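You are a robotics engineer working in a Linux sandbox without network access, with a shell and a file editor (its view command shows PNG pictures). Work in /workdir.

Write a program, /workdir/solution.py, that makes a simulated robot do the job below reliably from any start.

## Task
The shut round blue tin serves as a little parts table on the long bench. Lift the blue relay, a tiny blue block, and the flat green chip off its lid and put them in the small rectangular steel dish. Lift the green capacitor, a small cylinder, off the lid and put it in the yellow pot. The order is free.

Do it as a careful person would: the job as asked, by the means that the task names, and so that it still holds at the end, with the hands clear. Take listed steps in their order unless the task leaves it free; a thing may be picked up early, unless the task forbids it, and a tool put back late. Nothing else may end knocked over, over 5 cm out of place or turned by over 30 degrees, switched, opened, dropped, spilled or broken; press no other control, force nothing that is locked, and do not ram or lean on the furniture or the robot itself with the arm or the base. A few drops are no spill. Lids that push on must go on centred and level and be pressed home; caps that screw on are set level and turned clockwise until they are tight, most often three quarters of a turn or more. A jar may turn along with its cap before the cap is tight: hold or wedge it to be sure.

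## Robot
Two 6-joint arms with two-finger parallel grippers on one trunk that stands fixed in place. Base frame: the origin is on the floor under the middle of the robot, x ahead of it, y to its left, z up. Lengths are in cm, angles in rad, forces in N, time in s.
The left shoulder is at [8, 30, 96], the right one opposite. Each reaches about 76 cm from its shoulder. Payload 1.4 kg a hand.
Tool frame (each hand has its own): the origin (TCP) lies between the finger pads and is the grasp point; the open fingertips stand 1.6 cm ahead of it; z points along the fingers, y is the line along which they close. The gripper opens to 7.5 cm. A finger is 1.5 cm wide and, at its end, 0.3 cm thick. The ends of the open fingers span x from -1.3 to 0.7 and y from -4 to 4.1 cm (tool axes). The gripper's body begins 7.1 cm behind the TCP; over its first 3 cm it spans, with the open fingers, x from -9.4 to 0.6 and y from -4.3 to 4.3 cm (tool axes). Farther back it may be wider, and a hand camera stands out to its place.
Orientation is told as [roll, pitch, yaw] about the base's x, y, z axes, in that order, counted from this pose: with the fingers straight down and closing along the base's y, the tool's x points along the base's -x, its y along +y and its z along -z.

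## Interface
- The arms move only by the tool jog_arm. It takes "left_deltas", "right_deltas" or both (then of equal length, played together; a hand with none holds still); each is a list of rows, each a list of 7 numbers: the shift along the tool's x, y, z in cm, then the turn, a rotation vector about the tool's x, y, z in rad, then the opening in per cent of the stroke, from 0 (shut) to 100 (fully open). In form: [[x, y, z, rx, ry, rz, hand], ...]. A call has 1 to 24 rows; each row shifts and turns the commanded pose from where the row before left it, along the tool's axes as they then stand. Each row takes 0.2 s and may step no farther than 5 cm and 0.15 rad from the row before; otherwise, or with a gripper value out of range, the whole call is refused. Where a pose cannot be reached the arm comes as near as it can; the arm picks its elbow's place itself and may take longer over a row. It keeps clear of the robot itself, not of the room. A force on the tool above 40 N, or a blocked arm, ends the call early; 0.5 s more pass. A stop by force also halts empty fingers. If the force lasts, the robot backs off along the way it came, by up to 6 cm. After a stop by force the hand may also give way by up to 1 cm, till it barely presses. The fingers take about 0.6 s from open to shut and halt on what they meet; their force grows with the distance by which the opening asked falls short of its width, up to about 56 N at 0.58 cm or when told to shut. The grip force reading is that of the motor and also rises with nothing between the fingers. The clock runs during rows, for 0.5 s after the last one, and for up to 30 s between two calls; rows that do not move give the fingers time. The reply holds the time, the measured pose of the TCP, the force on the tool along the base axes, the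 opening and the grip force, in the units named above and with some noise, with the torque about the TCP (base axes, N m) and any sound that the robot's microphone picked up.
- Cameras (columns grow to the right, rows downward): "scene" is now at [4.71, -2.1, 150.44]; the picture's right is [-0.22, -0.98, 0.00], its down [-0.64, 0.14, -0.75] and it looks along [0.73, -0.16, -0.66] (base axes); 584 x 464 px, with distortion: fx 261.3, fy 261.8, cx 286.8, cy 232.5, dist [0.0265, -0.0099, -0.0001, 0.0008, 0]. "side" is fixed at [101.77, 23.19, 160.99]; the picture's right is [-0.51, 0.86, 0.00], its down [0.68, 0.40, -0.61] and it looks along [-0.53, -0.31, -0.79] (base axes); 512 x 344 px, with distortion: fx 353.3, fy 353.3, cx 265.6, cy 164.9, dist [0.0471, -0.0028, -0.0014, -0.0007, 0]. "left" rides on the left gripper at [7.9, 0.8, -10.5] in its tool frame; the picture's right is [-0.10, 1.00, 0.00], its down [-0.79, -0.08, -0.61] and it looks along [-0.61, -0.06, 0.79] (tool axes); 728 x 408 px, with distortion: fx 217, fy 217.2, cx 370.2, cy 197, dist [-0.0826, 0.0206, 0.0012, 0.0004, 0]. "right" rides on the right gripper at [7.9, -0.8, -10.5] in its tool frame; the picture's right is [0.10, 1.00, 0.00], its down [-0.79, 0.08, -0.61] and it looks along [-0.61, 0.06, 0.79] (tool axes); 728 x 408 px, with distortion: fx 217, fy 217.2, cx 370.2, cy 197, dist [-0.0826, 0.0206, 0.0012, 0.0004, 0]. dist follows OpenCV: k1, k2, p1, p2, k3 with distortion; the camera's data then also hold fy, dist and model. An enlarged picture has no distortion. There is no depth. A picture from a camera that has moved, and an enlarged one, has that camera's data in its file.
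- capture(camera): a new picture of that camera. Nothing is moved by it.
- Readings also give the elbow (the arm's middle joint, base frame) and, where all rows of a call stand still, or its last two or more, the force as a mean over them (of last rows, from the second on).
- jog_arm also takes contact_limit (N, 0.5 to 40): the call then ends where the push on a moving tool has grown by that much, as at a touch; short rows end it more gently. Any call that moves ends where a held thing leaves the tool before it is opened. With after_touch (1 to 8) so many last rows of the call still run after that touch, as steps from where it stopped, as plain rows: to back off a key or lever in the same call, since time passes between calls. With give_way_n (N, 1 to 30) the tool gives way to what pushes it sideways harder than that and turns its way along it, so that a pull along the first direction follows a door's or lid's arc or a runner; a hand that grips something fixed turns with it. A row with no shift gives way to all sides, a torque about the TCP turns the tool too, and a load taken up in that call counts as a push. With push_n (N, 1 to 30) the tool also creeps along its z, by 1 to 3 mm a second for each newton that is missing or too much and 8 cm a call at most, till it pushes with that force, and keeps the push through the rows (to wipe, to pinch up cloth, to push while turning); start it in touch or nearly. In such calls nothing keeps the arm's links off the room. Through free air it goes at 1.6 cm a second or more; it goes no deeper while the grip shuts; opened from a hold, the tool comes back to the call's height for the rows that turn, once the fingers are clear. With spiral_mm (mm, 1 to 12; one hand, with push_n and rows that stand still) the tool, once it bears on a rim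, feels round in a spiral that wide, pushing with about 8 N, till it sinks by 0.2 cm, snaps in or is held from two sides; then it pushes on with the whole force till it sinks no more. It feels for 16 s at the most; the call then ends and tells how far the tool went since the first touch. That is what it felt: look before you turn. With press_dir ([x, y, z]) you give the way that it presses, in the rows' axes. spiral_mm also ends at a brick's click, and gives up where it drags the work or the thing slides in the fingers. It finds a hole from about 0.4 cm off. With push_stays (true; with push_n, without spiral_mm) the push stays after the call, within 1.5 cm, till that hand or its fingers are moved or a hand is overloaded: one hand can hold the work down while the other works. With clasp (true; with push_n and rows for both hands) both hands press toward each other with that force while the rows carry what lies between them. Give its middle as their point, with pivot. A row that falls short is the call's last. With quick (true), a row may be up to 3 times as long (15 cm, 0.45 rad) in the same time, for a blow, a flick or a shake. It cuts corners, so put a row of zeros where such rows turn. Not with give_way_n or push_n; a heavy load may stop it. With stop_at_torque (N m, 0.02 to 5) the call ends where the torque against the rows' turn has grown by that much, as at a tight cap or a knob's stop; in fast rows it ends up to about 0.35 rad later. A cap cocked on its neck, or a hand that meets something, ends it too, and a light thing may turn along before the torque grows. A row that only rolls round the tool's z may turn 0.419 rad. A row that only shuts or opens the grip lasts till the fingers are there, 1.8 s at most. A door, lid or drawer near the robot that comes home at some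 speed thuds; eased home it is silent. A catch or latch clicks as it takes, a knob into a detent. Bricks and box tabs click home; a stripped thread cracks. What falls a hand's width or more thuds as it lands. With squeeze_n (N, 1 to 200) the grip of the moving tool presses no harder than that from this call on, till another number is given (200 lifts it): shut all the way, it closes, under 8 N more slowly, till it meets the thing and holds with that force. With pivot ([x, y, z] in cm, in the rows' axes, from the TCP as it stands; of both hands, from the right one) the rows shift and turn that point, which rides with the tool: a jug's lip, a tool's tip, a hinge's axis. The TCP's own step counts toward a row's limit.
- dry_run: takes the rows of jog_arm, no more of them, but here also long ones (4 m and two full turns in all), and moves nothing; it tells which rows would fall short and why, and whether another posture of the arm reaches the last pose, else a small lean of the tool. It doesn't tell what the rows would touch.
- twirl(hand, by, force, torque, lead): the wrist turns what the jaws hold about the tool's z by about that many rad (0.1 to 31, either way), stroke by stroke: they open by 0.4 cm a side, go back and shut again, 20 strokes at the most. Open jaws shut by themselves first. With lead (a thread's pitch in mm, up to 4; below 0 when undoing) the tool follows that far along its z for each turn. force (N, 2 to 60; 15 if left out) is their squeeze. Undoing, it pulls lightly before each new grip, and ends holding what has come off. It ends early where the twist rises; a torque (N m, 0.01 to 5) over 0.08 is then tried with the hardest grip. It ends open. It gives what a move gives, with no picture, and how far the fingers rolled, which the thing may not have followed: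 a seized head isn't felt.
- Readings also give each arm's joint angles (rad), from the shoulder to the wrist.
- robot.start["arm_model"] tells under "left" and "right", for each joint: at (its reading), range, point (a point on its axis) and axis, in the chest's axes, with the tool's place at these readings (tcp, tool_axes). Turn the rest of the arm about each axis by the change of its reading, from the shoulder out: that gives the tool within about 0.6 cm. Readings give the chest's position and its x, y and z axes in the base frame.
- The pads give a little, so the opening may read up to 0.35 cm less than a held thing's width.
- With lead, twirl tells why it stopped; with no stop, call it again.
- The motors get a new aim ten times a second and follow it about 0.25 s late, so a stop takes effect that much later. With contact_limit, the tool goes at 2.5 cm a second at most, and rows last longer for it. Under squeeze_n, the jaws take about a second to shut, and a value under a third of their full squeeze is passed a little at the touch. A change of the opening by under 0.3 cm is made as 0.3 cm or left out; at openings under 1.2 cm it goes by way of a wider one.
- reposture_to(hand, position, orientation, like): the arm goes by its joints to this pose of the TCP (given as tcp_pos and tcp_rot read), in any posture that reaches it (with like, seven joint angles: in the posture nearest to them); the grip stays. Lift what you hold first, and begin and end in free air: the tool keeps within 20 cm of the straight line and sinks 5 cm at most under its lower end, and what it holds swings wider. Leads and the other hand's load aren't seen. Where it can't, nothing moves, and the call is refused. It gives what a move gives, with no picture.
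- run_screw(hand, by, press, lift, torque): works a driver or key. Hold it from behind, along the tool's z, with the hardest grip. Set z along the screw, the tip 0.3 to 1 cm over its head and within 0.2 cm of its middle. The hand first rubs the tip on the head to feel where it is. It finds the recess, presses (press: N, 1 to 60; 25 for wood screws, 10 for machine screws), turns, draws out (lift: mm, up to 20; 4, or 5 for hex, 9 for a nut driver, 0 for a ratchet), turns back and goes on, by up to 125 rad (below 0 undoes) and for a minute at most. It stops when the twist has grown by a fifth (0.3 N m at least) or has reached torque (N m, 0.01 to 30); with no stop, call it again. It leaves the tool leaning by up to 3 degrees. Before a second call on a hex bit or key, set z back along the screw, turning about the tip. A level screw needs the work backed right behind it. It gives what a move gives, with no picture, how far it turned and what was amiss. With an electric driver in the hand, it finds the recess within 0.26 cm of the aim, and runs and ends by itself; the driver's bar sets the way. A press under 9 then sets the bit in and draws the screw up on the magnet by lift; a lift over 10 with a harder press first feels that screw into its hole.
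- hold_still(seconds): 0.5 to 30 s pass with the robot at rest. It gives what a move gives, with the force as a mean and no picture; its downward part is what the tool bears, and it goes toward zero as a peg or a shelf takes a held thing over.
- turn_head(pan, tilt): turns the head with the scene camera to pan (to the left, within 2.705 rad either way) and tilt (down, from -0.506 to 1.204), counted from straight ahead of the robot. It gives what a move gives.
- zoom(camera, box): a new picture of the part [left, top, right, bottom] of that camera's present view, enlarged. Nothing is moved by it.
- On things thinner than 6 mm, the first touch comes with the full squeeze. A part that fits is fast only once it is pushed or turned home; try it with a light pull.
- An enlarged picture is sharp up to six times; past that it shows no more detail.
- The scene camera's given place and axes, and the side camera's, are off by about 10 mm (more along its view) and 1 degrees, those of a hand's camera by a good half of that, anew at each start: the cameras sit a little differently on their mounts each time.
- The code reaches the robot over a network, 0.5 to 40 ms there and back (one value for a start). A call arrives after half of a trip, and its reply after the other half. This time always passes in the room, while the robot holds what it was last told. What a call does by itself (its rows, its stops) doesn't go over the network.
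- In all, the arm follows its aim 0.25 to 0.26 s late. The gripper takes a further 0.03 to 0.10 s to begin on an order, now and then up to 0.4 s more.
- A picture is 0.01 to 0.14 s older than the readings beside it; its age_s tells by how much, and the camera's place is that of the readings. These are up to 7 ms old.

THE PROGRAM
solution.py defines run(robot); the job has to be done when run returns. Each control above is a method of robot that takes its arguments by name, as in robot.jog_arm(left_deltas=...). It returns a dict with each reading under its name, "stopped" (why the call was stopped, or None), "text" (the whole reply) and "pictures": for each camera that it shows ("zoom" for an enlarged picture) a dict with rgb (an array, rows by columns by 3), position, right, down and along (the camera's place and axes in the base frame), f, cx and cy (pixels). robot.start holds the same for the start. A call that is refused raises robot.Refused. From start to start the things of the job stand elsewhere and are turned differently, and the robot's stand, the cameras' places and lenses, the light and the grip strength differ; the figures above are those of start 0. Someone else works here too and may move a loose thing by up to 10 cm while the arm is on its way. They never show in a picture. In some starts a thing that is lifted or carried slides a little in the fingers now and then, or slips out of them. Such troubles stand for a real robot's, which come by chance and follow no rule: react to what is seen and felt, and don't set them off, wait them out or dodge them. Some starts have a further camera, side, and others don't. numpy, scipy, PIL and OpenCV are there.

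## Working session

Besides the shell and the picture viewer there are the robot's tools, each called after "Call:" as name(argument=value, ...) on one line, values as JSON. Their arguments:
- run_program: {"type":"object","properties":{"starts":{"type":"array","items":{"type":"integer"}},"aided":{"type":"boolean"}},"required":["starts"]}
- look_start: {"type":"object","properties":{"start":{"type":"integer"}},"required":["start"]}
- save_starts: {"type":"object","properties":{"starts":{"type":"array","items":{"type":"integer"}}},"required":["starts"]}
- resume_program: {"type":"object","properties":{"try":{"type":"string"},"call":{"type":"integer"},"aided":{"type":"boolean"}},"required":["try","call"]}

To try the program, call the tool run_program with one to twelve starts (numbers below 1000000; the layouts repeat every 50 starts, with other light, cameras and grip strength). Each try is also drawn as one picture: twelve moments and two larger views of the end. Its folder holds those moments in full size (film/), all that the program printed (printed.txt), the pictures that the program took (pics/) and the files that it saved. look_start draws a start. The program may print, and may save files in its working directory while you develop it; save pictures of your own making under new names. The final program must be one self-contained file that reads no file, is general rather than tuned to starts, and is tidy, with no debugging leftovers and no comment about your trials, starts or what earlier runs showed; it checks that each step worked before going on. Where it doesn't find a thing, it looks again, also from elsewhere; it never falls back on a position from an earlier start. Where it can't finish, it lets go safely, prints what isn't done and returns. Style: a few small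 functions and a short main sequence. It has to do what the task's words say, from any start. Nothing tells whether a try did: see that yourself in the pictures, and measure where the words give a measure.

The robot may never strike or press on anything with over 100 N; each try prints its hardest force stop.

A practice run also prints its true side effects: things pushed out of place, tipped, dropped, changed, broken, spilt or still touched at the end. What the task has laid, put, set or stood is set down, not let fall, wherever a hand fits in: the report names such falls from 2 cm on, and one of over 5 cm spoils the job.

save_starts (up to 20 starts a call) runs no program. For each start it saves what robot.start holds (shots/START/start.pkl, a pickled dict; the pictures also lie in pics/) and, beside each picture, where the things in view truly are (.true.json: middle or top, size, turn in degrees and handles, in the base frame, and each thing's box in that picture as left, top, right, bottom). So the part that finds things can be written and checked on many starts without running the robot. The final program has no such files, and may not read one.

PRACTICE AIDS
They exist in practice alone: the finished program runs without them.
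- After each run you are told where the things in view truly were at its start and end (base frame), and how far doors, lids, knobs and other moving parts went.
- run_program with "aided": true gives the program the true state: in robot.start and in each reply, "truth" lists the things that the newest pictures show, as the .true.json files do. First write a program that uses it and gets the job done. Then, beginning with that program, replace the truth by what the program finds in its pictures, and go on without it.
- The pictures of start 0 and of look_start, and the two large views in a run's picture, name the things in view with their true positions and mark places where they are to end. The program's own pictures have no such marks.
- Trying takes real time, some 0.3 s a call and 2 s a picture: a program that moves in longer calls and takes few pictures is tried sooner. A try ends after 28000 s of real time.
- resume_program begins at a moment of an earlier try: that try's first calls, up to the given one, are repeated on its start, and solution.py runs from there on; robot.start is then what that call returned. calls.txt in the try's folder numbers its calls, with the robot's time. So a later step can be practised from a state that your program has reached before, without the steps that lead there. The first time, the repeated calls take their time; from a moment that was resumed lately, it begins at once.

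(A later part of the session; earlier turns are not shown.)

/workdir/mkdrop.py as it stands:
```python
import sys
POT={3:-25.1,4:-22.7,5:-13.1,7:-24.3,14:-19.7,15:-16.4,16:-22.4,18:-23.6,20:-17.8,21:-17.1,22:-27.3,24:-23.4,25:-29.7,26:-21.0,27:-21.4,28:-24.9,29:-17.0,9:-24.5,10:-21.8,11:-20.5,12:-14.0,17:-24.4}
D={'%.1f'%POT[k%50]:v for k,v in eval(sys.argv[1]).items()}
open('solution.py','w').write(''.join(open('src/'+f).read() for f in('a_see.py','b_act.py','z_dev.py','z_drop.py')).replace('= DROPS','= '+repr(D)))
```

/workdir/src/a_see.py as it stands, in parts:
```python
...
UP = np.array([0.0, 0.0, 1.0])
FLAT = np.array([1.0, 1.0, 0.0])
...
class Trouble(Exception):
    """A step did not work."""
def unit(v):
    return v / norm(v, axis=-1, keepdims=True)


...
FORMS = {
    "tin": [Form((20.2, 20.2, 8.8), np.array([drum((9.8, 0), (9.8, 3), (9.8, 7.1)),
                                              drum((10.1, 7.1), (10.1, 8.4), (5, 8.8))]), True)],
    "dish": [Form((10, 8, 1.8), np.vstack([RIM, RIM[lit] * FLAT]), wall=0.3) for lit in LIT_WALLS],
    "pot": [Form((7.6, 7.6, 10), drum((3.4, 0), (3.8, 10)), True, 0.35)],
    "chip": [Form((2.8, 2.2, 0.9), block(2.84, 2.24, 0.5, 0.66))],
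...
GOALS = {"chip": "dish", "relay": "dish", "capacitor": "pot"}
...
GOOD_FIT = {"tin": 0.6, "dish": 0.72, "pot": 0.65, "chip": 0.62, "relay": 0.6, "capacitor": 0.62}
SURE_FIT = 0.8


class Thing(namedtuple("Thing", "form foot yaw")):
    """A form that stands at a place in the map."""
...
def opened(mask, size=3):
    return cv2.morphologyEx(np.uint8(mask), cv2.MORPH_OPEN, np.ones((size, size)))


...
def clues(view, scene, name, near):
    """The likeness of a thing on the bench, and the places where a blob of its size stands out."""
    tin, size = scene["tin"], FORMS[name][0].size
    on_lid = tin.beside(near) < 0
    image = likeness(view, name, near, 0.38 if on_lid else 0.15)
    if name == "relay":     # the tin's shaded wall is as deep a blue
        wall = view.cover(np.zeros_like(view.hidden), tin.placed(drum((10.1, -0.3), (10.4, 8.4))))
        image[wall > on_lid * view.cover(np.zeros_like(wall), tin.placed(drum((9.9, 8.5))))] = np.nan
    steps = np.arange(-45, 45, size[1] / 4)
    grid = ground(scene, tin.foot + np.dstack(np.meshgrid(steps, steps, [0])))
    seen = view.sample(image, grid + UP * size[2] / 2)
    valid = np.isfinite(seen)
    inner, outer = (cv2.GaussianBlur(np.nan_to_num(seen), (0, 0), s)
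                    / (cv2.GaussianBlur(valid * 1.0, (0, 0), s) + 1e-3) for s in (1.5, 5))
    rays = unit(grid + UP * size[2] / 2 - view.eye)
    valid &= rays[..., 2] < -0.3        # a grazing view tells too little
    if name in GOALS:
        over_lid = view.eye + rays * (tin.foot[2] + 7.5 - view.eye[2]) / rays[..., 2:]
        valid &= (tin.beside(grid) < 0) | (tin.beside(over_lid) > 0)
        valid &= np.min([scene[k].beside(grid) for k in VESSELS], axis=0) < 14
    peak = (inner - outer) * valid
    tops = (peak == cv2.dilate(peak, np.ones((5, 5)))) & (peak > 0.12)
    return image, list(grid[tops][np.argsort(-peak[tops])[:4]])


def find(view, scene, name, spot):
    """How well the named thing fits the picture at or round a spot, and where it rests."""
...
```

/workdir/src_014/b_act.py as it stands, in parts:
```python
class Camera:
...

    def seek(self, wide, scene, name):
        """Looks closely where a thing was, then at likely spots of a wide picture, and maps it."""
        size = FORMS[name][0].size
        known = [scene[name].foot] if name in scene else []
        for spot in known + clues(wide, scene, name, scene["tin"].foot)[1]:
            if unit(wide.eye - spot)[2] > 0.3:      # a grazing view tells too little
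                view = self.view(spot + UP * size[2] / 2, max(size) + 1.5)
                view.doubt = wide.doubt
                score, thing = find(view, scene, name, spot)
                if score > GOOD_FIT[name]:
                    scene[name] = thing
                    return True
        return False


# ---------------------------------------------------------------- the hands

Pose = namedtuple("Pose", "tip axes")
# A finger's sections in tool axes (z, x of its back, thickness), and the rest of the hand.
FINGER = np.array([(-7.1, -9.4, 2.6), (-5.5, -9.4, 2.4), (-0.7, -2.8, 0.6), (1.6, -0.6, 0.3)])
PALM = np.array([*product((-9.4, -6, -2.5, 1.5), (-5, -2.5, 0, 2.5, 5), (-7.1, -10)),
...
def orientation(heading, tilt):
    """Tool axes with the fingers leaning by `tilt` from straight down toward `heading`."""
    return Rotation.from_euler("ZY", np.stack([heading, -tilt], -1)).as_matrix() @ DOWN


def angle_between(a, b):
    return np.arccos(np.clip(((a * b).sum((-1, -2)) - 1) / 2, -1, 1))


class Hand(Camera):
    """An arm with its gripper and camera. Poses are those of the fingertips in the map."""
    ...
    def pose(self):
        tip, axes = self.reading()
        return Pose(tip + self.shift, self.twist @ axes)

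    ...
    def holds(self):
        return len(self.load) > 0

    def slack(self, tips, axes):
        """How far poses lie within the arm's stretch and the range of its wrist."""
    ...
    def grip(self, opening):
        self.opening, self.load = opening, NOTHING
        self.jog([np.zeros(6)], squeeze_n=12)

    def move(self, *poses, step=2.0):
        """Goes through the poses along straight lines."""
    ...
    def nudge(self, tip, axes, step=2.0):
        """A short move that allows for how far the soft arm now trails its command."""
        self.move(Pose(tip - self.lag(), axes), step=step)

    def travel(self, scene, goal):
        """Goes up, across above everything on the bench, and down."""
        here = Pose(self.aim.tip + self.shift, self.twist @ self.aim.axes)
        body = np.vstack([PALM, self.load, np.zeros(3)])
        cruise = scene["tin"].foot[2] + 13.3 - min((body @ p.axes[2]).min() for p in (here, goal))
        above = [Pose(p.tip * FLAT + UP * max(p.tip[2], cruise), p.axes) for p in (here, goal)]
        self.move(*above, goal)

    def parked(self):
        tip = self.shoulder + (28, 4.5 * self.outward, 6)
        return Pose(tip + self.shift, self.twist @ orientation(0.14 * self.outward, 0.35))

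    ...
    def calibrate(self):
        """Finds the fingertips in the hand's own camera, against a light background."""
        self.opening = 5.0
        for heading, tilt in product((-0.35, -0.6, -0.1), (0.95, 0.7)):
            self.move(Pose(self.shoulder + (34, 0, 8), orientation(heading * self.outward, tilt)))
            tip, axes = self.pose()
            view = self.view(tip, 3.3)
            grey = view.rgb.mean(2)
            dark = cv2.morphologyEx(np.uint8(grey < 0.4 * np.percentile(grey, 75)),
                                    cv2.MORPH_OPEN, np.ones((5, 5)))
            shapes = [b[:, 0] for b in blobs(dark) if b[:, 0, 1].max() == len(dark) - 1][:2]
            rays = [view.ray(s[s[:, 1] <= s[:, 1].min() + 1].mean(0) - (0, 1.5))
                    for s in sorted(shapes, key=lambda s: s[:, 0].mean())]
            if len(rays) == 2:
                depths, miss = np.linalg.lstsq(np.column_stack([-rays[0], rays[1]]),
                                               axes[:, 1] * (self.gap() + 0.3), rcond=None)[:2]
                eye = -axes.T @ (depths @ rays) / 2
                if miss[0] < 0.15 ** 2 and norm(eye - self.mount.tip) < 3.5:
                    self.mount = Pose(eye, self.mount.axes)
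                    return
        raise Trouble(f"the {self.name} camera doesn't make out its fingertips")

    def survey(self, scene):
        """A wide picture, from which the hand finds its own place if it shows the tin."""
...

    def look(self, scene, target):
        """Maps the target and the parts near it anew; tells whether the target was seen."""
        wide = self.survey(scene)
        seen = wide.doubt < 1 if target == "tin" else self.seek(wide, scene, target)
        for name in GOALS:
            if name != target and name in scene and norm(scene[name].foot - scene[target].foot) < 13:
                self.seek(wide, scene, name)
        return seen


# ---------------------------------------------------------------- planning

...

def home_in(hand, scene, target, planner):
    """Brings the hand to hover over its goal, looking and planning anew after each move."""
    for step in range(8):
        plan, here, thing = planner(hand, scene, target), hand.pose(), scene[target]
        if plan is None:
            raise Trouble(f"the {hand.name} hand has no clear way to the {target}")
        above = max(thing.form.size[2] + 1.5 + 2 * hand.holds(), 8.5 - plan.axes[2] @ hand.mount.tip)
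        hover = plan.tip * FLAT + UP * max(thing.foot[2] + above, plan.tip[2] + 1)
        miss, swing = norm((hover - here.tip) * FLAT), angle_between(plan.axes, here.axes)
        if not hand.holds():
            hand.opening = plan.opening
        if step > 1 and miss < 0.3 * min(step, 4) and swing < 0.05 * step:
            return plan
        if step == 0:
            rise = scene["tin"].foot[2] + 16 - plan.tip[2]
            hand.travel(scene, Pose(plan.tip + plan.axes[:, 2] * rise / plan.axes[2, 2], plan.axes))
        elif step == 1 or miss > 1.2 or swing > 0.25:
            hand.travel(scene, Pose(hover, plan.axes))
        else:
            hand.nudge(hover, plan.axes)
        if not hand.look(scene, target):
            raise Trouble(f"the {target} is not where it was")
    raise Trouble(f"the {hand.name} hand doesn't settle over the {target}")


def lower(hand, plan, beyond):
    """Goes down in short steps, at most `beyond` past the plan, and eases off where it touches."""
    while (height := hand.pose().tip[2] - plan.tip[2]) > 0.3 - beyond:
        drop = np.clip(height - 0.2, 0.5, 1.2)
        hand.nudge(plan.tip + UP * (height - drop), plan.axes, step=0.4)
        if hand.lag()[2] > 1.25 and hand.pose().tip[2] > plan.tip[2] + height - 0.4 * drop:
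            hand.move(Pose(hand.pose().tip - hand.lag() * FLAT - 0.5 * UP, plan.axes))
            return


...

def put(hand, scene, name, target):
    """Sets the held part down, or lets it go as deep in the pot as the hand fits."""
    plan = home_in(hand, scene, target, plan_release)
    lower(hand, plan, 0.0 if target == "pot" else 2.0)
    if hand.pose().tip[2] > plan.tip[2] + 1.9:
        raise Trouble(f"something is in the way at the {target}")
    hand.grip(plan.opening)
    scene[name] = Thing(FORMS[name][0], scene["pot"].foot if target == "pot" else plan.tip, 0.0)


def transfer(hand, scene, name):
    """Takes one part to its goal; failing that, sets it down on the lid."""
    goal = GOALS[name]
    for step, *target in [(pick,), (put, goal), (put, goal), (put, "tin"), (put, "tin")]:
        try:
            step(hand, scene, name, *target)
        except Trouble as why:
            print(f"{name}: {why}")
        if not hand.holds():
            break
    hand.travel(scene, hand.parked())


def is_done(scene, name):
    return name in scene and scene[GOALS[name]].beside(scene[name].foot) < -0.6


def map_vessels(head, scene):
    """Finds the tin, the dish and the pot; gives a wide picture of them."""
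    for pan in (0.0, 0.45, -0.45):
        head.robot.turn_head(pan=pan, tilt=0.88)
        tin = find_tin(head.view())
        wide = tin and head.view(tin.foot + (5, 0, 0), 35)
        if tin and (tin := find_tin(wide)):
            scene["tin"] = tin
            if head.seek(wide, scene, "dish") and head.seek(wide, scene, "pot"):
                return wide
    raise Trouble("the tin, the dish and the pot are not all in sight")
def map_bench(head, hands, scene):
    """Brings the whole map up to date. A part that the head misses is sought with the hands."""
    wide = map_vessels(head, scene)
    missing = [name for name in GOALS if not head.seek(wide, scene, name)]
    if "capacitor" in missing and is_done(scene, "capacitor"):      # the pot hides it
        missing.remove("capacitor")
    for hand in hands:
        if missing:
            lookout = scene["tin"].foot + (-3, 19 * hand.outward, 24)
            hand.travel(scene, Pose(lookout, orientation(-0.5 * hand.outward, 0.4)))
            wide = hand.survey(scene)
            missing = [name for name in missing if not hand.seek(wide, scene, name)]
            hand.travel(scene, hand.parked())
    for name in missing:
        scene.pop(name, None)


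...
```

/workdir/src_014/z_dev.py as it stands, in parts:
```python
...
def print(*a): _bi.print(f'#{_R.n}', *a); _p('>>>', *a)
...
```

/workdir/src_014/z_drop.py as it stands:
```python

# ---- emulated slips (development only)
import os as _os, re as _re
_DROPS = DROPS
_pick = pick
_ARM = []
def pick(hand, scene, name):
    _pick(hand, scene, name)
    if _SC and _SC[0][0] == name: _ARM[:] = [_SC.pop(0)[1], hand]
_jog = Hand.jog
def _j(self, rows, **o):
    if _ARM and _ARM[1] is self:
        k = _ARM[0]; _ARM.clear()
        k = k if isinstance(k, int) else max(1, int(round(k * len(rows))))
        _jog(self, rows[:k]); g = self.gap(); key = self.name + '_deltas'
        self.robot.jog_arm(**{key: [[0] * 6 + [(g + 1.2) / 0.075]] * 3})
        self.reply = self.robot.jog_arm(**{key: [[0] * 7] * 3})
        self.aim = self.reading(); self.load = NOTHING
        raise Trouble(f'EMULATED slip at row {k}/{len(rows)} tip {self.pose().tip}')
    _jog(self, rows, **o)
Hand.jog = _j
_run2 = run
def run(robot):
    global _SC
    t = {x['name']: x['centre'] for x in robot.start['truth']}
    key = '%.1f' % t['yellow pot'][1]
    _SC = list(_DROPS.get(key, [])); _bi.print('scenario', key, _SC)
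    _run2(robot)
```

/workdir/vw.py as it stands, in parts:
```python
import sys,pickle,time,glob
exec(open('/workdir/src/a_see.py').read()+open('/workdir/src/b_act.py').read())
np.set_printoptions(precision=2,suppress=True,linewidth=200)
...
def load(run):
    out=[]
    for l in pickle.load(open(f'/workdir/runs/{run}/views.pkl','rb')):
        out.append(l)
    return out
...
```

View /workdir/v/c.png

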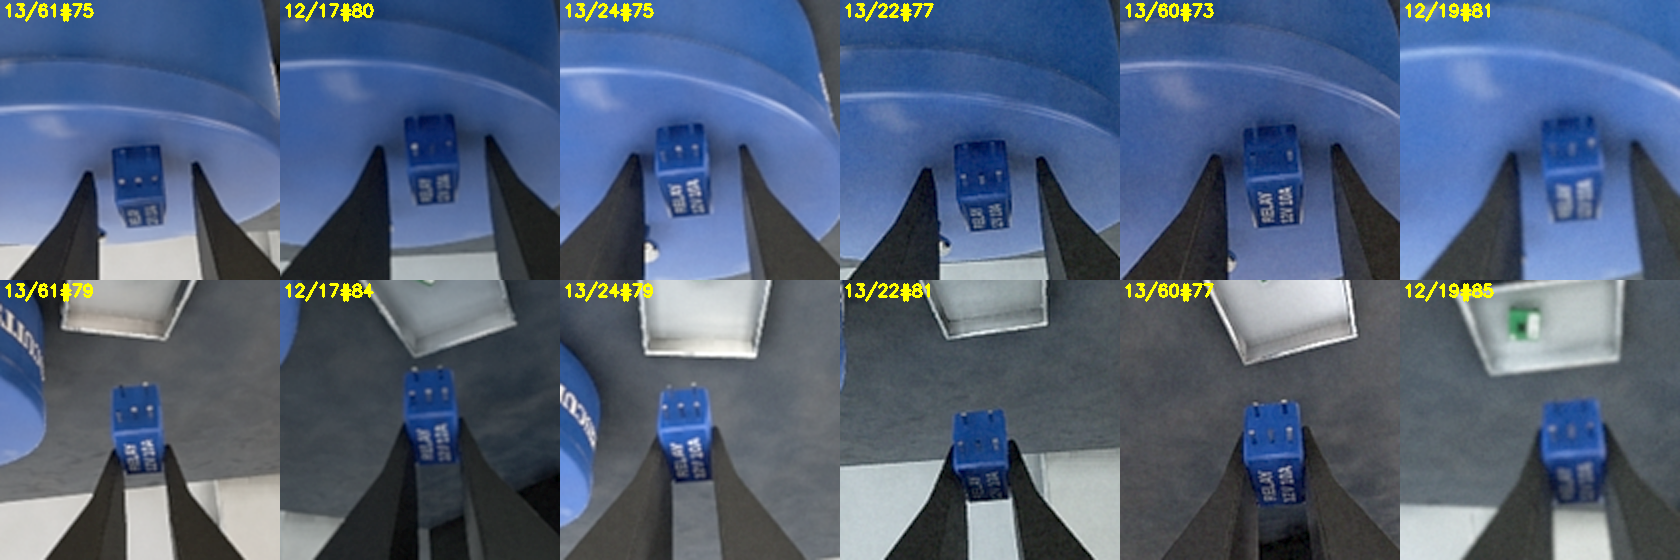

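```bash
cd /workdir && cat > t15.py <<'EOF'
exec(open('vw.py').read().split("if __name__")[0])
class R: start=pickle.load(open(sorted(glob.glob('shots/*/start.pkl'))[0],'rb'))
for side in('left','right'):
  h=Hand(R,side)
  print(side,'park',h.slack(h.parked().tip[None],h.parked().axes[None]))
  for a,y,z,hd,t in [(-3,19,24,0.5,0.4),(-3,15,20,0.5,0.6),(-3,15,17,0.5,0.5),(8,13,18,1.0,0.55),(10,12,17,1.1,0.45),(8,10,17,1.2,0.45)]:
    S=[h.slack((np.array([x,yy,78])+(a,y*h.outward,z))[None],orientation(-hd*h.outward,t)[None])[0] for x in(43,50,57) for yy in(3,-6)]
    print((a,y,z,hd,t),np.array(S))
EOF
python t15.py
```

```text
left park [4.63]
(-3, 19, 24, 0.5, 0.4) [ 5.24  5.16  3.94  2.97 -1.4  -2.2 ]
(-3, 15, 20, 0.5, 0.6) [11.76 11.86 11.35  9.07  5.99  3.87]
(-3, 15, 17, 0.5, 0.5) [11.55 11.39 10.77  8.29  5.16  2.86]
(8, 13, 18, 1.0, 0.55) [ 5.97  4.01  0.01 -1.74 -6.18 -7.76]
(10, 12, 17, 1.1, 0.45) [  2.32   0.03  -3.75  -5.82 -10.02 -11.89]
(8, 10, 17, 1.2, 0.45) [  3.15   0.54  -2.84  -5.19  -9.05 -11.18]
right park [4.62]
(-3, 19, 24, 0.5, 0.4) [ 5.28  5.08  3.68  3.87 -1.51 -1.59]
(-3, 15, 20, 0.5, 0.6) [11.92 11.54 10.05 11.22  4.75  6.35]
(-3, 15, 17, 0.5, 0.5) [11.54 11.4   9.34 10.72  3.8   5.58]
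(8, 13, 18, 1.0, 0.55) [ 4.85  6.26 -0.99  0.27 -7.08 -5.94]
(10, 12, 17, 1.1, 0.45) [  0.96   2.75  -4.97  -3.36 -11.13  -9.67]
(8, 10, 17, 1.2, 0.45) [  1.58   3.69  -4.25  -2.36 -10.32  -8.61]
```

```bash
cd /workdir && sed -i 's/for a,y,z,hd,t in \[.*\]:/for a,y,z,hd,t in [(5,16,18,1.0,0.8),(2,16,19,0.9,0.7),(2,17,18,0.8,0.65),(0,17,18,0.8,0.6)]:/' t15.py && python t15.py | head -5
python - <<'EOF'
p='/workdir/src/b_act.py'; s=open(p).read()

old=s[s.index('    def seek(self'):s.index('# ---------------------------------------------------------------- the hands')]
new='''    def seek(self, wide, scene, name):
        """Looks closely where a thing was, then at likely spots of a wide picture, and maps it."""
        size = FORMS[name][0].size
        known = [scene[name].foot] if name in scene else []
        best, found = GOOD_FIT[name], None
        for spot in known + clues(wide, scene, name, scene["tin"].foot)[1]:
            if best < SURE_FIT and unit(wide.eye - spot)[2] > STEEP:
                view = self.view(spot + UP * size[2] / 2, max(size) + 1.5)
                view.doubt = wide.doubt
                score, thing = find(view, scene, name, spot)
                if thing and known:     # it takes better proof that a thing has moved
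                    score += 0.08 if norm(thing.foot - known[0]) < 3.5 else -0.08
                if score > best:
                    best, found = score, thing
        if found:
            scene[name] = found
        return bool(found)


'''
s=s.replace(old,new)

old=s[s.index('    def look(self'):s.index('# ---------------------------------------------------------------- planning')]
new='''    def look(self, scene, target):
        """Maps the target and the parts near it anew; tells whether the target was seen."""
        wide = self.survey(scene)
        seen = target == "tin" or self.seek(wide, scene, target)
        for name in GOALS:
            if name != target and name in scene and norm(scene[name].foot - scene[target].foot) < 13:
                self.seek(wide, scene, name)
        return seen


'''
s=s.replace(old,new)

old=s[s.index('def home_in('):s.index('def lower(')]
new='''def overlook(hand, scene, target, plan):
    """Looks at the target from well above it, and if need be from farther back."""
    for back, height in ((9, 15), (17, 16), (24, 21)):
        foot = (plan.tip + back * plan.axes[:, 2] / plan.axes[2, 2]) * FLAT
        hand.travel(scene, Pose(foot + UP * (scene["tin"].foot[2] + height), plan.axes))
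        if hand.look(scene, target):
            return
    raise Trouble(f"the {hand.name} hand doesn't see the {target}")


def home_in(hand, scene, target, planner):
    """Brings the hand to hover over its goal, looking and planning anew after each move."""
    seen = False
    for step in range(8):
        plan, here, thing = planner(hand, scene, target), hand.pose(), scene[target]
        if plan is None:
            raise Trouble(f"the {hand.name} hand has no clear way to the {target}")
        if not hand.holds():
            hand.opening = plan.opening
        if not seen:
            overlook(hand, scene, target, plan)
            seen, near = True, False
            continue
        above = max(thing.form.size[2] + 1.5 + 2 * hand.holds(), 8.5 - plan.axes[2] @ hand.mount.tip)
        hover = plan.tip * FLAT + UP * max(thing.foot[2] + above, plan.tip[2] + 1)
        miss, swing = norm((hover - here.tip) * FLAT), angle_between(plan.axes, here.axes)
        if near and miss < 0.3 * min(step, 4) and swing < 0.05 * step:
            return plan
        if near and miss < 1.2 and swing < 0.25:
            hand.nudge(hover, plan.axes)
        else:
            hand.travel(scene, Pose(hover, plan.axes))
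        seen, near = hand.look(scene, target), True
    raise Trouble(f"the {hand.name} hand doesn't settle over the {target}")


'''
s=s.replace(old,new)

old=s[s.index('def put('):s.index('def is_done(')]
new='''def put(hand, scene, name, target):
    """Sets the held part down, or lets it go as deep in the pot as the hand fits."""
    plan = home_in(hand, scene, target, plan_release)
    lower(hand, plan, 0.0 if target == "pot" else 2.0)
    if hand.pose().tip[2] > plan.tip[2] + 1.9 and target != "tin":
        raise Trouble(f"something is in the way at the {target}")
    hand.grip(plan.opening)
    scene[name] = Thing(FORMS[name][0], scene["pot"].foot if target == "pot" else plan.tip, 0.0)


def attempt(step, *arguments):
    """Runs a step and tells whether it worked; prints why if it didn't."""
    try:
        step(*arguments)
    except Trouble as why:
        print("Trouble:", why)
        return False
    return True


def park(hand, scene):
    if not attempt(hand.travel, scene, hand.parked()):
        hand.travel(scene, hand.parked())


def transfer(hand, scene, name):
    """Takes one part to its goal; failing that, sets it down on the lid."""
    attempt(pick, hand, scene, name)
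    for target in 2 * [GOALS[name]] + 3 * ["tin"]:
        if hand.holds():
            attempt(put, hand, scene, name, target)
    if hand.holds():
        raise Trouble(f"the {hand.name} hand finds no place for the {name}")
    park(hand, scene)


'''
s=s.replace(old,new)
s=s.replace('''            lookout = scene["tin"].foot + (-3, 19 * hand.outward, 24)
            hand.travel(scene, Pose(lookout, orientation(-0.5 * hand.outward, 0.4)))
''','''            lookout = scene["tin"].foot + (0, 17 * hand.outward, 18)
            attempt(hand.travel, scene, Pose(lookout, orientation(-0.8 * hand.outward, 0.6)))
''')
s=s.replace('''            missing = [name for name in missing if not hand.seek(wide, scene, name)]
            hand.travel(scene, hand.parked())
''','''            missing = [name for name in missing if not hand.seek(wide, scene, name)]
            park(hand, scene)
''')
s=s.replace('''            dark = cv2.morphologyEx(np.uint8(grey < 0.4 * np.percentile(grey, 75)),
                                    cv2.MORPH_OPEN, np.ones((5, 5)))
''','''            dark = opened(grey < 0.4 * np.percentile(grey, 75), 5)
''')
open(p,'w').write(s)
p='/workdir/src/a_see.py'; s=open(p).read()
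s=s.replace("SURE_FIT = 0.8\n","SURE_FIT = 0.8\nSTEEP = 0.3     # sine of the flattest line of sight that still tells where a thing is\n")
s=s.replace("valid &= rays[..., 2] < -0.3        # a grazing view tells too little","valid &= rays[..., 2] < -STEEP")
open(p,'w').write(s)
p='/workdir/src/z_drop.py'; s=open(p).read()
s=s.replace("[[0] * 6 + [(g + 1.2) / 0.075]] * 3})","[[0] * 6 + [(g + 0.9) / 0.075]] * 3})\n        self.robot.jog_arm(**{key: [[0, 0, -1, 0, 0, 0, (g + 0.9) / 0.075]] * 3})")
open(p,'w').write(s)
EOF
grep -n "_ser\b\|def _ser" src/z_dev.py | head -3; grep -n "^ALL" vw.py
```

```text
left park [4.63]
(5, 16, 18, 1.0, 0.8) [12.92 12.7   7.39  6.86  1.22  0.74]
(2, 16, 19, 0.9, 0.7) [11.92 12.84  8.45  7.38  2.5   1.54]
(2, 17, 18, 0.8, 0.65) [12.18 13.    8.75  7.52  2.77  1.67]
(0, 17, 18, 0.8, 0.6) [11.41 12.29  9.34  7.94  3.45  2.2 ]
10:def _ser(t): return None if t is None else ([f.size for fs in FORMS.values() for f in fs].index(t.form.size), t.foot.copy(), float(t.yaw))
34:                        scene={k: _ser(t) for k, t in scene.items()}, fits={}, truth=dict(_R.truth))
40:    e['fits'][name] = (r[0], _ser(r[1])); e['spot'] = spot
5:ALL=[f for fs in FORMS.values() for f in fs]
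```

```bash
cd /workdir && sed -i 's/^ALL=.*/ALL=list({f.size:f for fs in FORMS.values() for f in fs[::1 if len(fs)<4 else 9]}.values())/' vw.py && sed -i 's/(\[f.size for fs in FORMS.values() for f in fs\].index/(list(dict.fromkeys(f.size for fs in FORMS.values() for f in fs)).index/' src/z_dev.py && python mkdrop.py "{3:[('relay',1)],4:[('capacitor',1)],5:[('capacitor',2)],7:[('chip',1),('capacitor',1)],14:[('capacitor',0.8)],16:[('capacitor',1)],18:[('capacitor',3)],20:[('capacitor',0.6)],21:[('capacitor',0.85)],22:[('relay',2),('capacitor',2)],24:[('relay',0.6)],25:[('capacitor',0.7)]}"; python -c "import solution"
```

```text
(no output)
```

Call:
run_program(starts=[53,54,105,107,114,66,68,70,71,72,124,125], aided=true)

```text
start 53: the program ran to its end; ended at 166 s after 178 calls; force stops 0; side effects: none; picture: runs/015_start53/film.png
truly, at the start (base frame, cm): bulged capacitor middle [50.9, -8.9, 88.2], turned 180.0 degrees; yellow pot middle [71.9, -25.1, 83.0], turned -152.0 degrees; relay middle [48.7, -1.0, 87.8], turned -180.0 degrees; screw dish middle [61.6, 20.3, 78.9], turned 23.0 degrees; memory chip middle [55.0, 2.8, 87.3], turned -180.0 degrees; lid middle [55.0, -4.0, 86.8], turned -180.0 degrees; biscuit tin middle [55.0, -4.0, 82.2], turned -180.0 degrees; power board middle [74.0, -53.0, 81.3], turned -87.0 degrees
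truly, at the end (base frame, cm): bulged capacitor middle [71.6, -24.0, 79.2], turned -152.0 degrees; yellow pot middle [72.0, -25.0, 83.0], turned -152.0 degrees; relay middle [63.2, 21.2, 79.3], turned -163.0 degrees; screw dish middle [61.8, 20.3, 78.9], turned 23.0 degrees; memory chip middle [59.9, 19.8, 78.7], turned -163.0 degrees; lid middle [55.1, -4.0, 86.8], turned 180.0 degrees; biscuit tin middle [55.1, -4.0, 82.2], turned 180.0 degrees
scenario -25.1 [('relay', 1)]
#81 Trouble: EMULATED slip at row 1/15 tip [46.72 -0.28 91.34]
#178 All three parts are in place.
#178 cpu 13 s

start 54: the program ran to its end; ended at 181 s after 192 calls; force stops 0; side effects: none; picture: runs/015_start54/film.png
truly, at the start (base frame, cm): bulged capacitor middle [50.9, -8.9, 88.2], turned 180.0 degrees; yellow pot middle [74.3, -22.7, 83.0], turned -107.0 degrees; relay middle [48.7, -1.0, 87.8], turned -180.0 degrees; screw dish middle [68.3, 19.4, 78.9], turned 90.0 degrees; memory chip middle [55.0, 2.8, 87.3], turned -180.0 degrees; lid middle [55.0, -4.0, 86.8], turned -180.0 degrees; biscuit tin middle [55.0, -4.0, 82.2], turned -180.0 degrees; power board middle [74.0, -53.0, 81.3], turned -87.0 degrees
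truly, at the end (base frame, cm): bulged capacitor middle [72.7, -22.0, 79.2], turned 142.0 degrees; yellow pot middle [74.2, -22.6, 83.0], turned -107.0 degrees; relay middle [68.3, 21.7, 79.3], turned -172.0 degrees; screw dish middle [68.5, 19.4, 78.9], turned 89.0 degrees; memory chip middle [68.8, 17.7, 78.7], turned 170.0 degrees; lid middle [55.0, -4.0, 86.8], turned 180.0 degrees; biscuit tin middle [55.0, -4.0, 82.2], turned 180.0 degrees
scenario -22.7 [('capacitor', 1)]
#132 Trouble: EMULATED slip at row 1/14 tip [48.67 -8.54 90.99]
#168 Trouble: something is in the way at the pot
#192 All three parts are in place.
#192 cpu 11 s

start 105: the program ran to its end; ended at 169 s after 181 calls; force stops 0; side effects: none; picture: runs/015_start105/film.png
truly, at the start (base frame, cm): bulged capacitor middle [50.9, -3.9, 88.2], turned 180.0 degrees; yellow pot middle [72.3, -13.1, 83.0], turned 150.0 degrees; relay middle [48.7, 4.0, 87.8], turned -180.0 degrees; screw dish middle [60.9, 22.6, 78.9], turned 29.0 degrees; memory chip middle [55.0, 7.8, 87.3], turned -180.0 degrees; lid middle [55.0, 1.0, 86.8], turned -180.0 degrees; biscuit tin middle [55.0, 1.0, 82.2], turned -180.0 degrees; power board middle [74.0, -48.0, 81.3], turned -87.0 degrees; timing board middle [63.0, -66.0, 80.6], turned -85.0 degrees
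truly, at the end (base frame, cm): bulged capacitor middle [71.6, -12.3, 79.2], turned -83.0 degrees; yellow pot middle [72.3, -13.0, 83.0], turned 150.0 degrees; relay middle [62.4, 23.7, 79.3], turned -150.0 degrees; screw dish middle [61.1, 22.6, 78.9], turned 29.0 degrees; memory chip middle [59.6, 21.8, 78.7], turned -178.0 degrees; lid middle [55.0, 1.0, 86.8], turned 180.0 degrees
scenario -13.1 [('capacitor', 2)]
#131 Trouble: EMULATED slip at row 2/13 tip [50.06 -3.48 91.25]
#181 All three parts are in place.
#181 cpu 13 s

start 107: the program ran to its end; ended at 207 s after 232 calls; force stops 0; side effects: none; picture: runs/015_start107/film.png
truly, at the start (base frame, cm): bulged capacitor middle [45.9, -3.9, 88.2], turned 180.0 degrees; yellow pot middle [60.2, -24.3, 83.0], turned -120.0 degrees; relay middle [43.7, 4.0, 87.8], turned -180.0 degrees; screw dish middle [52.8, 17.3, 78.9], turned 177.0 degrees; memory chip middle [50.0, 7.8, 87.3], turned -180.0 degrees; lid middle [50.0, 1.0, 86.8], turned -180.0 degrees; biscuit tin middle [50.0, 1.0, 82.2], turned -180.0 degrees; power board middle [69.0, -48.0, 81.3], turned -87.0 degrees; timing board middle [58.0, -66.0, 80.6], turned -85.0 degrees
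truly, at the end (base frame, cm): bulged capacitor middle [60.5, -25.4, 79.2], turned -63.0 degrees; yellow pot middle [60.7, -24.3, 83.0], turned -120.0 degrees; relay middle [54.5, 17.2, 79.3], turned 179.0 degrees; screw dish middle [52.9, 17.3, 78.9], turned 177.0 degrees; memory chip middle [51.0, 17.5, 78.7], turned 178.0 degrees; lid middle [50.0, 1.0, 86.8], turned 180.0 degrees; biscuit tin middle [50.0, 1.0, 82.2], turned 180.0 degrees; power board middle [69.0, -48.0, 81.3], turned -87.0 degrees
scenario -24.3 [('chip', 1), ('capacitor', 1)]
#46 Trouble: EMULATED slip at row 1/9 tip [48.32  6.73 90.72]
#174 Trouble: EMULATED slip at row 1/16 tip [44.19 -5.09 90.21]
#232 All three parts are in place.
#232 cpu 21 s

start 114: the program ran to its end; ended at 193 s after 207 calls; force stops 0; side effects: none; picture: runs/015_start114/film.png
truly, at the start (base frame, cm): bulged capacitor middle [50.9, -3.9, 88.2], turned 180.0 degrees; yellow pot middle [64.3, -19.7, 83.0], turned 163.0 degrees; relay middle [48.7, 4.0, 87.8], turned -180.0 degrees; screw dish middle [61.2, 23.1, 78.9], turned -150.0 degrees; memory chip middle [55.0, 7.8, 87.3], turned -180.0 degrees; lid middle [55.0, 1.0, 86.8], turned -180.0 degrees; biscuit tin middle [55.0, 1.0, 82.2], turned -180.0 degrees; power board middle [74.0, -48.0, 81.3], turned -87.0 degrees; timing board middle [63.0, -66.0, 80.6], turned -85.0 degrees
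truly, at the end (base frame, cm): bulged capacitor middle [67.7, -10.3, 79.2], turned -51.0 degrees; yellow pot middle [68.9, -11.1, 83.0], turned 165.0 degrees; relay middle [62.7, 24.3, 79.3], turned -150.0 degrees; screw dish middle [61.2, 23.1, 78.9], turned -150.0 degrees; memory chip middle [60.1, 22.0, 78.7], turned -176.0 degrees; lid middle [55.0, 1.0, 86.8], turned 180.0 degrees
scenario -19.7 [('capacitor', 0.8)]
#145 Trouble: EMULATED slip at row 11/14 tip [ 54.12 -18.51  94.54]
#207 All three parts are in place.
#207 cpu 14 s

start 66: the program ran to its end; ended at 178 s after 189 calls; force stops 0; side effects: none; picture: runs/015_start66/film.png
truly, at the start (base frame, cm): bulged capacitor middle [50.9, -3.9, 88.2], turned 180.0 degrees; yellow pot middle [50.3, -22.4, 83.0], turned -27.0 degrees; relay middle [48.7, 4.0, 87.8], turned -180.0 degrees; screw dish middle [49.1, 20.5, 78.9], turned -1.0 degrees; memory chip middle [55.0, 7.8, 87.3], turned -180.0 degrees; lid middle [55.0, 1.0, 86.8], turned -180.0 degrees; biscuit tin middle [55.0, 1.0, 82.2], turned -180.0 degrees; power board middle [74.0, -48.0, 81.3], turned -87.0 degrees; timing board middle [63.0, -66.0, 80.6], turned -85.0 degrees
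truly, at the end (base frame, cm): bulged capacitor middle [51.0, -22.2, 79.2], turned 141.0 degrees; yellow pot middle [50.1, -22.2, 83.0], turned -26.0 degrees; relay middle [51.2, 20.5, 79.3], turned 179.0 degrees; screw dish middle [49.2, 20.5, 78.9], turned -1.0 degrees; memory chip middle [47.3, 20.6, 78.7], turned 179.0 degrees; lid middle [55.1, 1.1, 86.8], turned 180.0 degrees
scenario -22.4 [('capacitor', 1)]
#140 Trouble: EMULATED slip at row 1/18 tip [56.98 -3.42 89.67]
#189 All three parts are in place.
#189 cpu 15 s

start 68: the program ran to its end; ended at 145 s after 153 calls; force stops 0; side effects: bulged cap on the floor; picture: runs/015_start68/film.png
truly, at the start (base frame, cm): bulged capacitor middle [50.9, -3.9, 88.2], turned 180.0 degrees; yellow pot middle [74.2, -23.6, 83.0], turned -153.0 degrees; relay middle [48.7, 4.0, 87.8], turned -180.0 degrees; screw dish middle [64.9, 23.0, 78.9], turned -102.0 degrees; memory chip middle [55.0, 7.8, 87.3], turned -180.0 degrees; lid middle [55.0, 1.0, 86.8], turned -180.0 degrees; biscuit tin middle [55.0, 1.0, 82.2], turned -180.0 degrees; power board middle [74.0, -48.0, 81.3], turned -87.0 degrees; timing board middle [63.0, -66.0, 80.6], turned -85.0 degrees
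truly, at the end (base frame, cm): bulged capacitor middle [-15.3, -46.8, 0.8], turned 2.0 degrees; yellow pot middle [74.2, -23.6, 83.0], turned -153.0 degrees; relay middle [65.5, 24.7, 79.3], turned 176.0 degrees; screw dish middle [65.2, 23.0, 78.9], turned -102.0 degrees; memory chip middle [65.0, 21.3, 78.7], turned 166.0 degrees; lid middle [55.0, 1.0, 86.8], turned 180.0 degrees
scenario -23.6 [('capacitor', 3)]
#137 Trouble: EMULATED slip at row 3/15 tip [48.96 -3.41 92.53]
#153 Not done: capacitor
#153 cpu 10 s

start 70: the program ran to its end; ended at 125 s after 133 calls; force stops 0; side effects: none; picture: runs/015_start70/film.png
truly, at the start (base frame, cm): bulged capacitor middle [50.9, -3.9, 88.2], turned 180.0 degrees; yellow pot middle [63.8, -17.8, 83.0], turned -49.0 degrees; relay middle [48.7, 4.0, 87.8], turned -180.0 degrees; screw dish middle [57.9, 22.7, 78.9], turned -106.0 degrees; memory chip middle [55.0, 7.8, 87.3], turned -180.0 degrees; lid middle [55.0, 1.0, 86.8], turned -180.0 degrees; biscuit tin middle [55.0, 1.0, 82.2], turned -180.0 degrees; power board middle [74.0, -48.0, 81.3], turned -87.0 degrees; timing board middle [63.0, -66.0, 80.6], turned -85.0 degrees
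truly, at the end (base frame, cm): bulged capacitor middle [60.4, -12.2, 78.8], turned -57.0 degrees; yellow pot middle [63.8, -17.8, 83.0], turned -49.0 degrees; relay middle [58.4, 25.1, 79.3], turned 168.0 degrees; screw dish middle [58.1, 22.7, 78.9], turned -106.0 degrees; memory chip middle [57.6, 21.2, 78.7], turned 167.0 degrees; lid middle [55.0, 1.0, 86.8], turned 180.0 degrees
scenario -17.8 [('capacitor', 0.6)]
#123 Trouble: EMULATED slip at row 7/12 tip [ 52.32 -10.91  94.47]
#133 Not done: capacitor
#133 cpu 11 s

start 71: the program ran to its end; ended at 163 s after 175 calls; force stops 0; side effects: bulged cap on the floor; picture: runs/015_start71/film.png
truly, at the start (base frame, cm): bulged capacitor middle [45.9, -3.9, 88.2], turned 180.0 degrees; yellow pot middle [62.7, -17.1, 83.0], turned -84.0 degrees; relay middle [43.7, 4.0, 87.8], turned -180.0 degrees; screw dish middle [62.5, 20.2, 78.9], turned 73.0 degrees; memory chip middle [50.0, 7.8, 87.3], turned -180.0 degrees; lid middle [50.0, 1.0, 86.8], turned -180.0 degrees; biscuit tin middle [50.0, 1.0, 82.2], turned -180.0 degrees; power board middle [69.0, -48.0, 81.3], turned -87.0 degrees; timing board middle [58.0, -66.0, 80.6], turned -85.0 degrees
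truly, at the end (base frame, cm): bulged capacitor middle [28.3, -5.3, 0.8], turned -144.0 degrees; yellow pot middle [62.7, -17.1, 83.0], turned -84.0 degrees; relay middle [61.8, 18.1, 79.3], turned 159.0 degrees; screw dish middle [62.6, 20.2, 78.9], turned 73.0 degrees; memory chip middle [63.4, 21.6, 78.7], turned 169.0 degrees; lid middle [50.0, 1.0, 86.8], turned -180.0 degrees; biscuit tin middle [50.0, 1.0, 82.2], turned 180.0 degrees; power board middle [69.0, -48.0, 81.3], turned -87.0 degrees
scenario -17.1 [('capacitor', 0.85)]
#124 Trouble: the right hand doesn't see the capacitor
#159 Trouble: EMULATED slip at row 11/13 tip [ 55.19 -15.2   95.8 ]
#175 Not done: capacitor
#175 cpu 13 s

start 72: the program ran to its end; ended at 167 s after 186 calls; force stops 0; side effects: none; picture: runs/015_start72/film.png
truly, at the start (base frame, cm): bulged capacitor middle [50.9, -8.9, 88.2], turned 180.0 degrees; yellow pot middle [58.1, -27.3, 83.0], turned -76.0 degrees; relay middle [48.7, -1.0, 87.8], turned -180.0 degrees; screw dish middle [61.3, 13.5, 78.9], turned -174.0 degrees; memory chip middle [55.0, 2.8, 87.3], turned -180.0 degrees; lid middle [55.0, -4.0, 86.8], turned -180.0 degrees; biscuit tin middle [55.0, -4.0, 82.2], turned -180.0 degrees; power board middle [74.0, -53.0, 81.3], turned -87.0 degrees
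truly, at the end (base frame, cm): bulged capacitor middle [58.9, -26.7, 79.2], turned -98.0 degrees; yellow pot middle [58.1, -27.3, 83.0], turned -77.0 degrees; relay middle [62.8, 13.8, 79.3], turned -178.0 degrees; screw dish middle [61.5, 13.5, 78.9], turned -174.0 degrees; memory chip middle [59.5, 13.4, 78.7], turned 179.0 degrees; lid middle [55.1, -4.0, 86.8], turned 180.0 degrees; biscuit tin middle [55.1, -4.0, 82.2], turned 180.0 degrees
scenario -27.3 [('relay', 2), ('capacitor', 2)]
#127 Trouble: EMULATED slip at row 2/12 tip [46.88  0.91 92.91]
#186 All three parts are in place.
#186 cpu 16 s

start 124: the program ran to its end; ended at 123 s after 136 calls; force stops 0; side effects: none; picture: runs/015_start124/film.png
truly, at the start (base frame, cm): bulged capacitor middle [50.9, -3.9, 88.2], turned 180.0 degrees; yellow pot middle [58.5, -23.4, 83.0], turned 129.0 degrees; relay middle [48.7, 4.0, 87.8], turned -180.0 degrees; screw dish middle [50.6, 22.0, 78.9], turned 160.0 degrees; memory chip middle [55.0, 7.8, 87.3], turned -180.0 degrees; lid middle [55.0, 1.0, 86.8], turned -180.0 degrees; biscuit tin middle [55.0, 1.0, 82.2], turned -180.0 degrees; power board middle [74.0, -48.0, 81.3], turned -87.0 degrees; timing board middle [63.0, -66.0, 80.6], turned -85.0 degrees
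truly, at the end (base frame, cm): bulged capacitor middle [60.0, -22.9, 79.2], turned 161.0 degrees; yellow pot middle [58.9, -23.3, 83.0], turned 128.0 degrees; relay middle [51.3, 15.8, 78.8], turned 27.0 degrees; screw dish middle [50.7, 22.3, 78.9], turned 160.0 degrees; memory chip middle [49.7, 22.7, 78.7], turned 179.0 degrees; lid middle [55.0, 1.0, 86.8], turned 180.0 degrees
scenario -23.4 [('relay', 0.6)]
#88 Trouble: EMULATED slip at row 8/14 tip [48.62 13.94 96.44]
#136 Not done: relay
#136 cpu 12 s

start 125: the program ran to its end; ended at 171 s after 172 calls; force stops 0; side effects: bulged cap on the floor; picture: runs/015_start125/film.png
truly, at the start (base frame, cm): bulged capacitor middle [50.9, -8.9, 88.2], turned 180.0 degrees; yellow pot middle [54.5, -29.7, 83.0], turned -101.0 degrees; relay middle [48.7, -1.0, 87.8], turned -180.0 degrees; screw dish middle [58.0, 15.5, 78.9], turned -106.0 degrees; memory chip middle [55.0, 2.8, 87.3], turned -180.0 degrees; lid middle [55.0, -4.0, 86.8], turned -180.0 degrees; biscuit tin middle [55.0, -4.0, 82.2], turned -180.0 degrees; power board middle [74.0, -53.0, 81.3], turned -87.0 degrees
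truly, at the end (base frame, cm): bulged capacitor middle [-24.3, -29.7, 2.4], turned 155.0 degrees; yellow pot middle [54.5, -29.7, 83.0], turned -101.0 degrees; relay middle [58.9, 17.7, 79.3], turned 173.0 degrees; screw dish middle [58.2, 15.4, 78.9], turned -106.0 degrees; memory chip middle [58.2, 13.8, 78.7], turned 163.0 degrees; lid middle [55.0, -4.0, 86.8], turned 180.0 degrees; biscuit tin middle [55.0, -4.0, 82.2], turned 180.0 degrees
scenario -29.7 [('capacitor', 0.7)]
#106 Trouble: EMULATED slip at row 10/15 tip [ 49.15 -21.66  93.23]
#172 Not done: capacitor
#172 cpu 16 s
```

```bash
cd /workdir && sed -n '/EMULATED/,$p' runs/015_start54/log.txt | sed -n '/home_in right pot/,/MAP/p' | cut -c1-190; echo; sed -n '/home_in right capacitor/,/home_in right pot/p' runs/015_start71/log.txt | head -40 | cut -c1-190; grep "TRUTH.*pot" runs/015_start114/log.txt
```

```text
 home_in right pot
      plan [ 73.85 -22.54  89.05] head 0 tilt 58 open 2.3 room 1.19 slack 3.7 (0.0s)
      TRUTH #160 bulged capacitor [50.2, -9.4, 88.2] -> [59.7, -22.3, 94.2] yaw 176.0 tilt 36
   #161 level 0.87 tip [ 59.22 -22.07  94.39] lag [0.04 0.24 0.48] shift [-0.86  0.13  0.29] tw [-1.64  3.48] gap 1.48
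      seek pot #162:0.97 foot [ 73.93 -22.87  79.21] dz -0.03 yaw 0 h 10
      plan [ 73.66 -22.88  89.45] head 0 tilt 58 open 2.3 room 1.19 slack 3.8 (0.0s)
      TRUTH #163 bulged capacitor [59.7, -22.3, 94.2] -> [74.2, -22.6, 94.6] yaw 175.0 tilt 38
   #164 level 0.00 tip [ 73.77 -22.51  94.85] lag [0.12 0.37 2.13] shift [-0.86  0.13  0.29] tw [-1.64  3.48] gap 1.48
      seek pot #165:0.99 foot [ 73.74 -22.88  79.52] dz 0.27 yaw 0 h 10
      plan [ 73.46 -22.89  89.76] head 0 tilt 58 open 2.3 room 1.19 slack 4.0 (0.0s)
      lower #168: 2.64/0.89 2.40/1.85 2.43/0.53 end [-0.14 -0.06  2.43] Fmax 1.4
>>> Trouble: something is in the way at the pot
 home_in right pot
      plan [ 73.46 -22.89  89.76] head 0 tilt 58 open 2.3 room 1.19 slack 4.0 (0.0s)
      TRUTH #169 bulged capacitor [74.2, -22.6, 94.6] -> [59.6, -23.3, 93.9] yaw 178.0 tilt 37
   #170 level 0.87 tip [ 59.36 -23.07  94.44] lag [0.11 0.01 0.15] shift [-0.67 -0.06  0.34] tw [-1.57  3.88] gap 1.47
      seek pot #171:0.97 foot [ 73.94 -22.79  79.15] dz -0.10 yaw -0 h 10
      plan [ 73.67 -22.8   89.39] head 0 tilt 58 open 2.3 room 1.19 slack 4.1 (0.0s)
      TRUTH #172 bulged capacitor [59.6, -23.3, 93.9] -> [74.0, -22.4, 94.4] yaw 177.0 tilt 39
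   #173 level 0.00 tip [ 73.75 -22.43  94.97] lag [0.08 0.37 2.32] shift [-0.67 -0.06  0.34] tw [-1.57  3.88] gap 1.47
      seek pot #174:0.99 foot [ 73.83 -23.02  79.56] dz 0.31 yaw -0 h 10
      plan [ 73.55 -23.03  89.8 ] head 0 tilt 58 open 2.3 room 1.19 slack 4.2 (0.0s)
   #176 level 0.00 tip [ 73.55 -23.07  92.56] lag [0.08 0.32 1.82] shift [-0.67 -0.06  0.34] tw [-1.57  3.88] gap 1.47
      seek pot #177:0.99 foot [ 73.92 -23.    79.6 ] dz 0.35 yaw 0 h 10
      plan [ 73.64 -23.01  89.84] head 0 tilt 58 open 2.3 room 1.19 slack 4.1 (0.0s)
      lower #180: 1.98/2.27 0.81/2.30 0.19/2.29 end [-0.02 -0.03  0.19] Fmax 2.2
      TRUTH #181 bulged capacitor [74.0, -22.4, 94.4] -> [72.7, -22.0, 79.2] yaw 142.0 tilt 90
   #181 grip 2.27 -> gap 2.27 force 0.0 tip moved [-0.08  0.03 -0.51]
#183 MAP

 home_in right capacitor
      plan [45.79 -3.51 87.71] head -10 tilt 22 open 3.5 room 1.01 slack 5.9 (0.1s)
      TRUTH #113 bulged capacitor [45.9, -3.9, 88.2] -> [54.9, -0.8, 88.3] yaw -165.0 tilt 4
   #114 level 0.93 tip [42.67 -3.82 94.55] lag [-0.16 -0.09  0.22] shift [ 0.62 -0.85  0.32] tw [-3.3   1.01] gap 3.51
      seek capacitor #115:0.01 #116:0.42 NOT FOUND
   #118 level 0.95 tip [39.27 -2.65 94.55] lag [ 0.11 -0.26 -0.46] shift [ 0.76 -0.93  0.32] tw [-3.89  1.22] gap 3.51
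      seek capacitor #119:0.00 #120:0.41 NOT FOUND
   #122 level 0.98 tip [36.38 -1.93 99.38] lag [ 0.02 -0.08 -0.6 ] shift [ 0.88 -0.96  0.28] tw [-4.05  1.32] gap 3.51
      seek capacitor #123:0.20 #124:0.36 NOT FOUND
>>> Trouble: the right hand doesn't see the capacitor
#125 MAP
      seek dish #129:0.99 foot [62.85 20.78 79.09] dz 0.08 yaw 74 h 1.8
      seek pot #130:0.95 foot [ 63.32 -16.76  79.12] dz 0.11 yaw 0 h 10
      seek chip #131:0.76 foot [63.82 22.34 79.2 ] dz 0.19 yaw 168 h 0.9
      seek relay #132:0.92 foot [62.63 18.67 79.02] dz 0.01 yaw 162 h 1.95
      seek capacitor #133:0.93 foot [55.33 -0.44 87.81] dz 0.01 yaw -0 h 2.8 MOVED 9.6
      tin [50.46  1.36 79.01]
 home_in right capacitor
      plan [55.05 -0.44 87.81] head -0 tilt 34 open 3.5 room 1.00 slack 4.0 (0.1s)
   #135 level 0.91 tip [48.62 -0.31 94.31] lag [-0.07 -0.13  0.44] shift [ 0.59 -0.71  0.15] tw [-3.47  2.12] gap 3.51
      seek capacitor #136:0.94 foot [54.86 -0.32 88.1 ] dz 0.26 yaw -0 h 2.8
      plan [54.57 -0.32 88.1 ] head -0 tilt 34 open 3.5 room 1.00 slack 4.2 (0.1s)
   #138 level 0.86 tip [54.32  0.2  92.98] lag [-0.02  0.19  0.66] shift [ 0.37 -0.38  0.06] tw [-3.04  2.32] gap 3.51
      seek capacitor #139:0.97 foot [54.94 -0.4  88.14] dz 0.31 yaw 0 h 2.8
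      plan [54.65 -0.4  88.14] head 0 tilt 34 open 3.5 room 1.00 slack 4.1 (0.1s)
   #141 level 0.89 tip [54.51 -0.47 91.76] lag [-0.06  0.12  0.04] shift [ 0.26 -0.38  0.01] tw [-3.28  2.24] gap 3.51
      seek capacitor #142:0.97 foot [54.86 -0.4  88.12] dz 0.29 yaw 0 h 2.8
      plan [54.57 -0.4  88.12] head 0 tilt 34 open 3.5 room 1.00 slack 4.1 (0.1s)
   #143 grip 3.50 -> gap 3.51 force 0.1 tip moved [ 0.   -0.01 -0.01]
      lower #151: 2.62/0.22 1.37/0.17 -0.05/-0.08 -0.26/0.20 -0.25/0.72 -0.28/1.19 -0.27/1.70 -0.21/0.56 end [-0.18 -0.04 -0.21] Fmax 5.5
   #152 level 0.93 tip [54.55 -0.53 87.88] lag [0.13 0.12 0.56] shift [ 0.42 -0.47 -0.03] tw [-3.32  2.33] gap 3.51
      seek capacitor #153:0.25 #154:0.24 NOT FOUND
   #155 grip 0.00 -> gap 1.55 force 8.6 tip moved [-0.11 -0.17  0.03]
 home_in right pot
      TRUTH #167 yellow pot [64.3, -19.7, 83.0] -> [68.9, -11.1, 83.0] yaw 166.0 tilt 0
```

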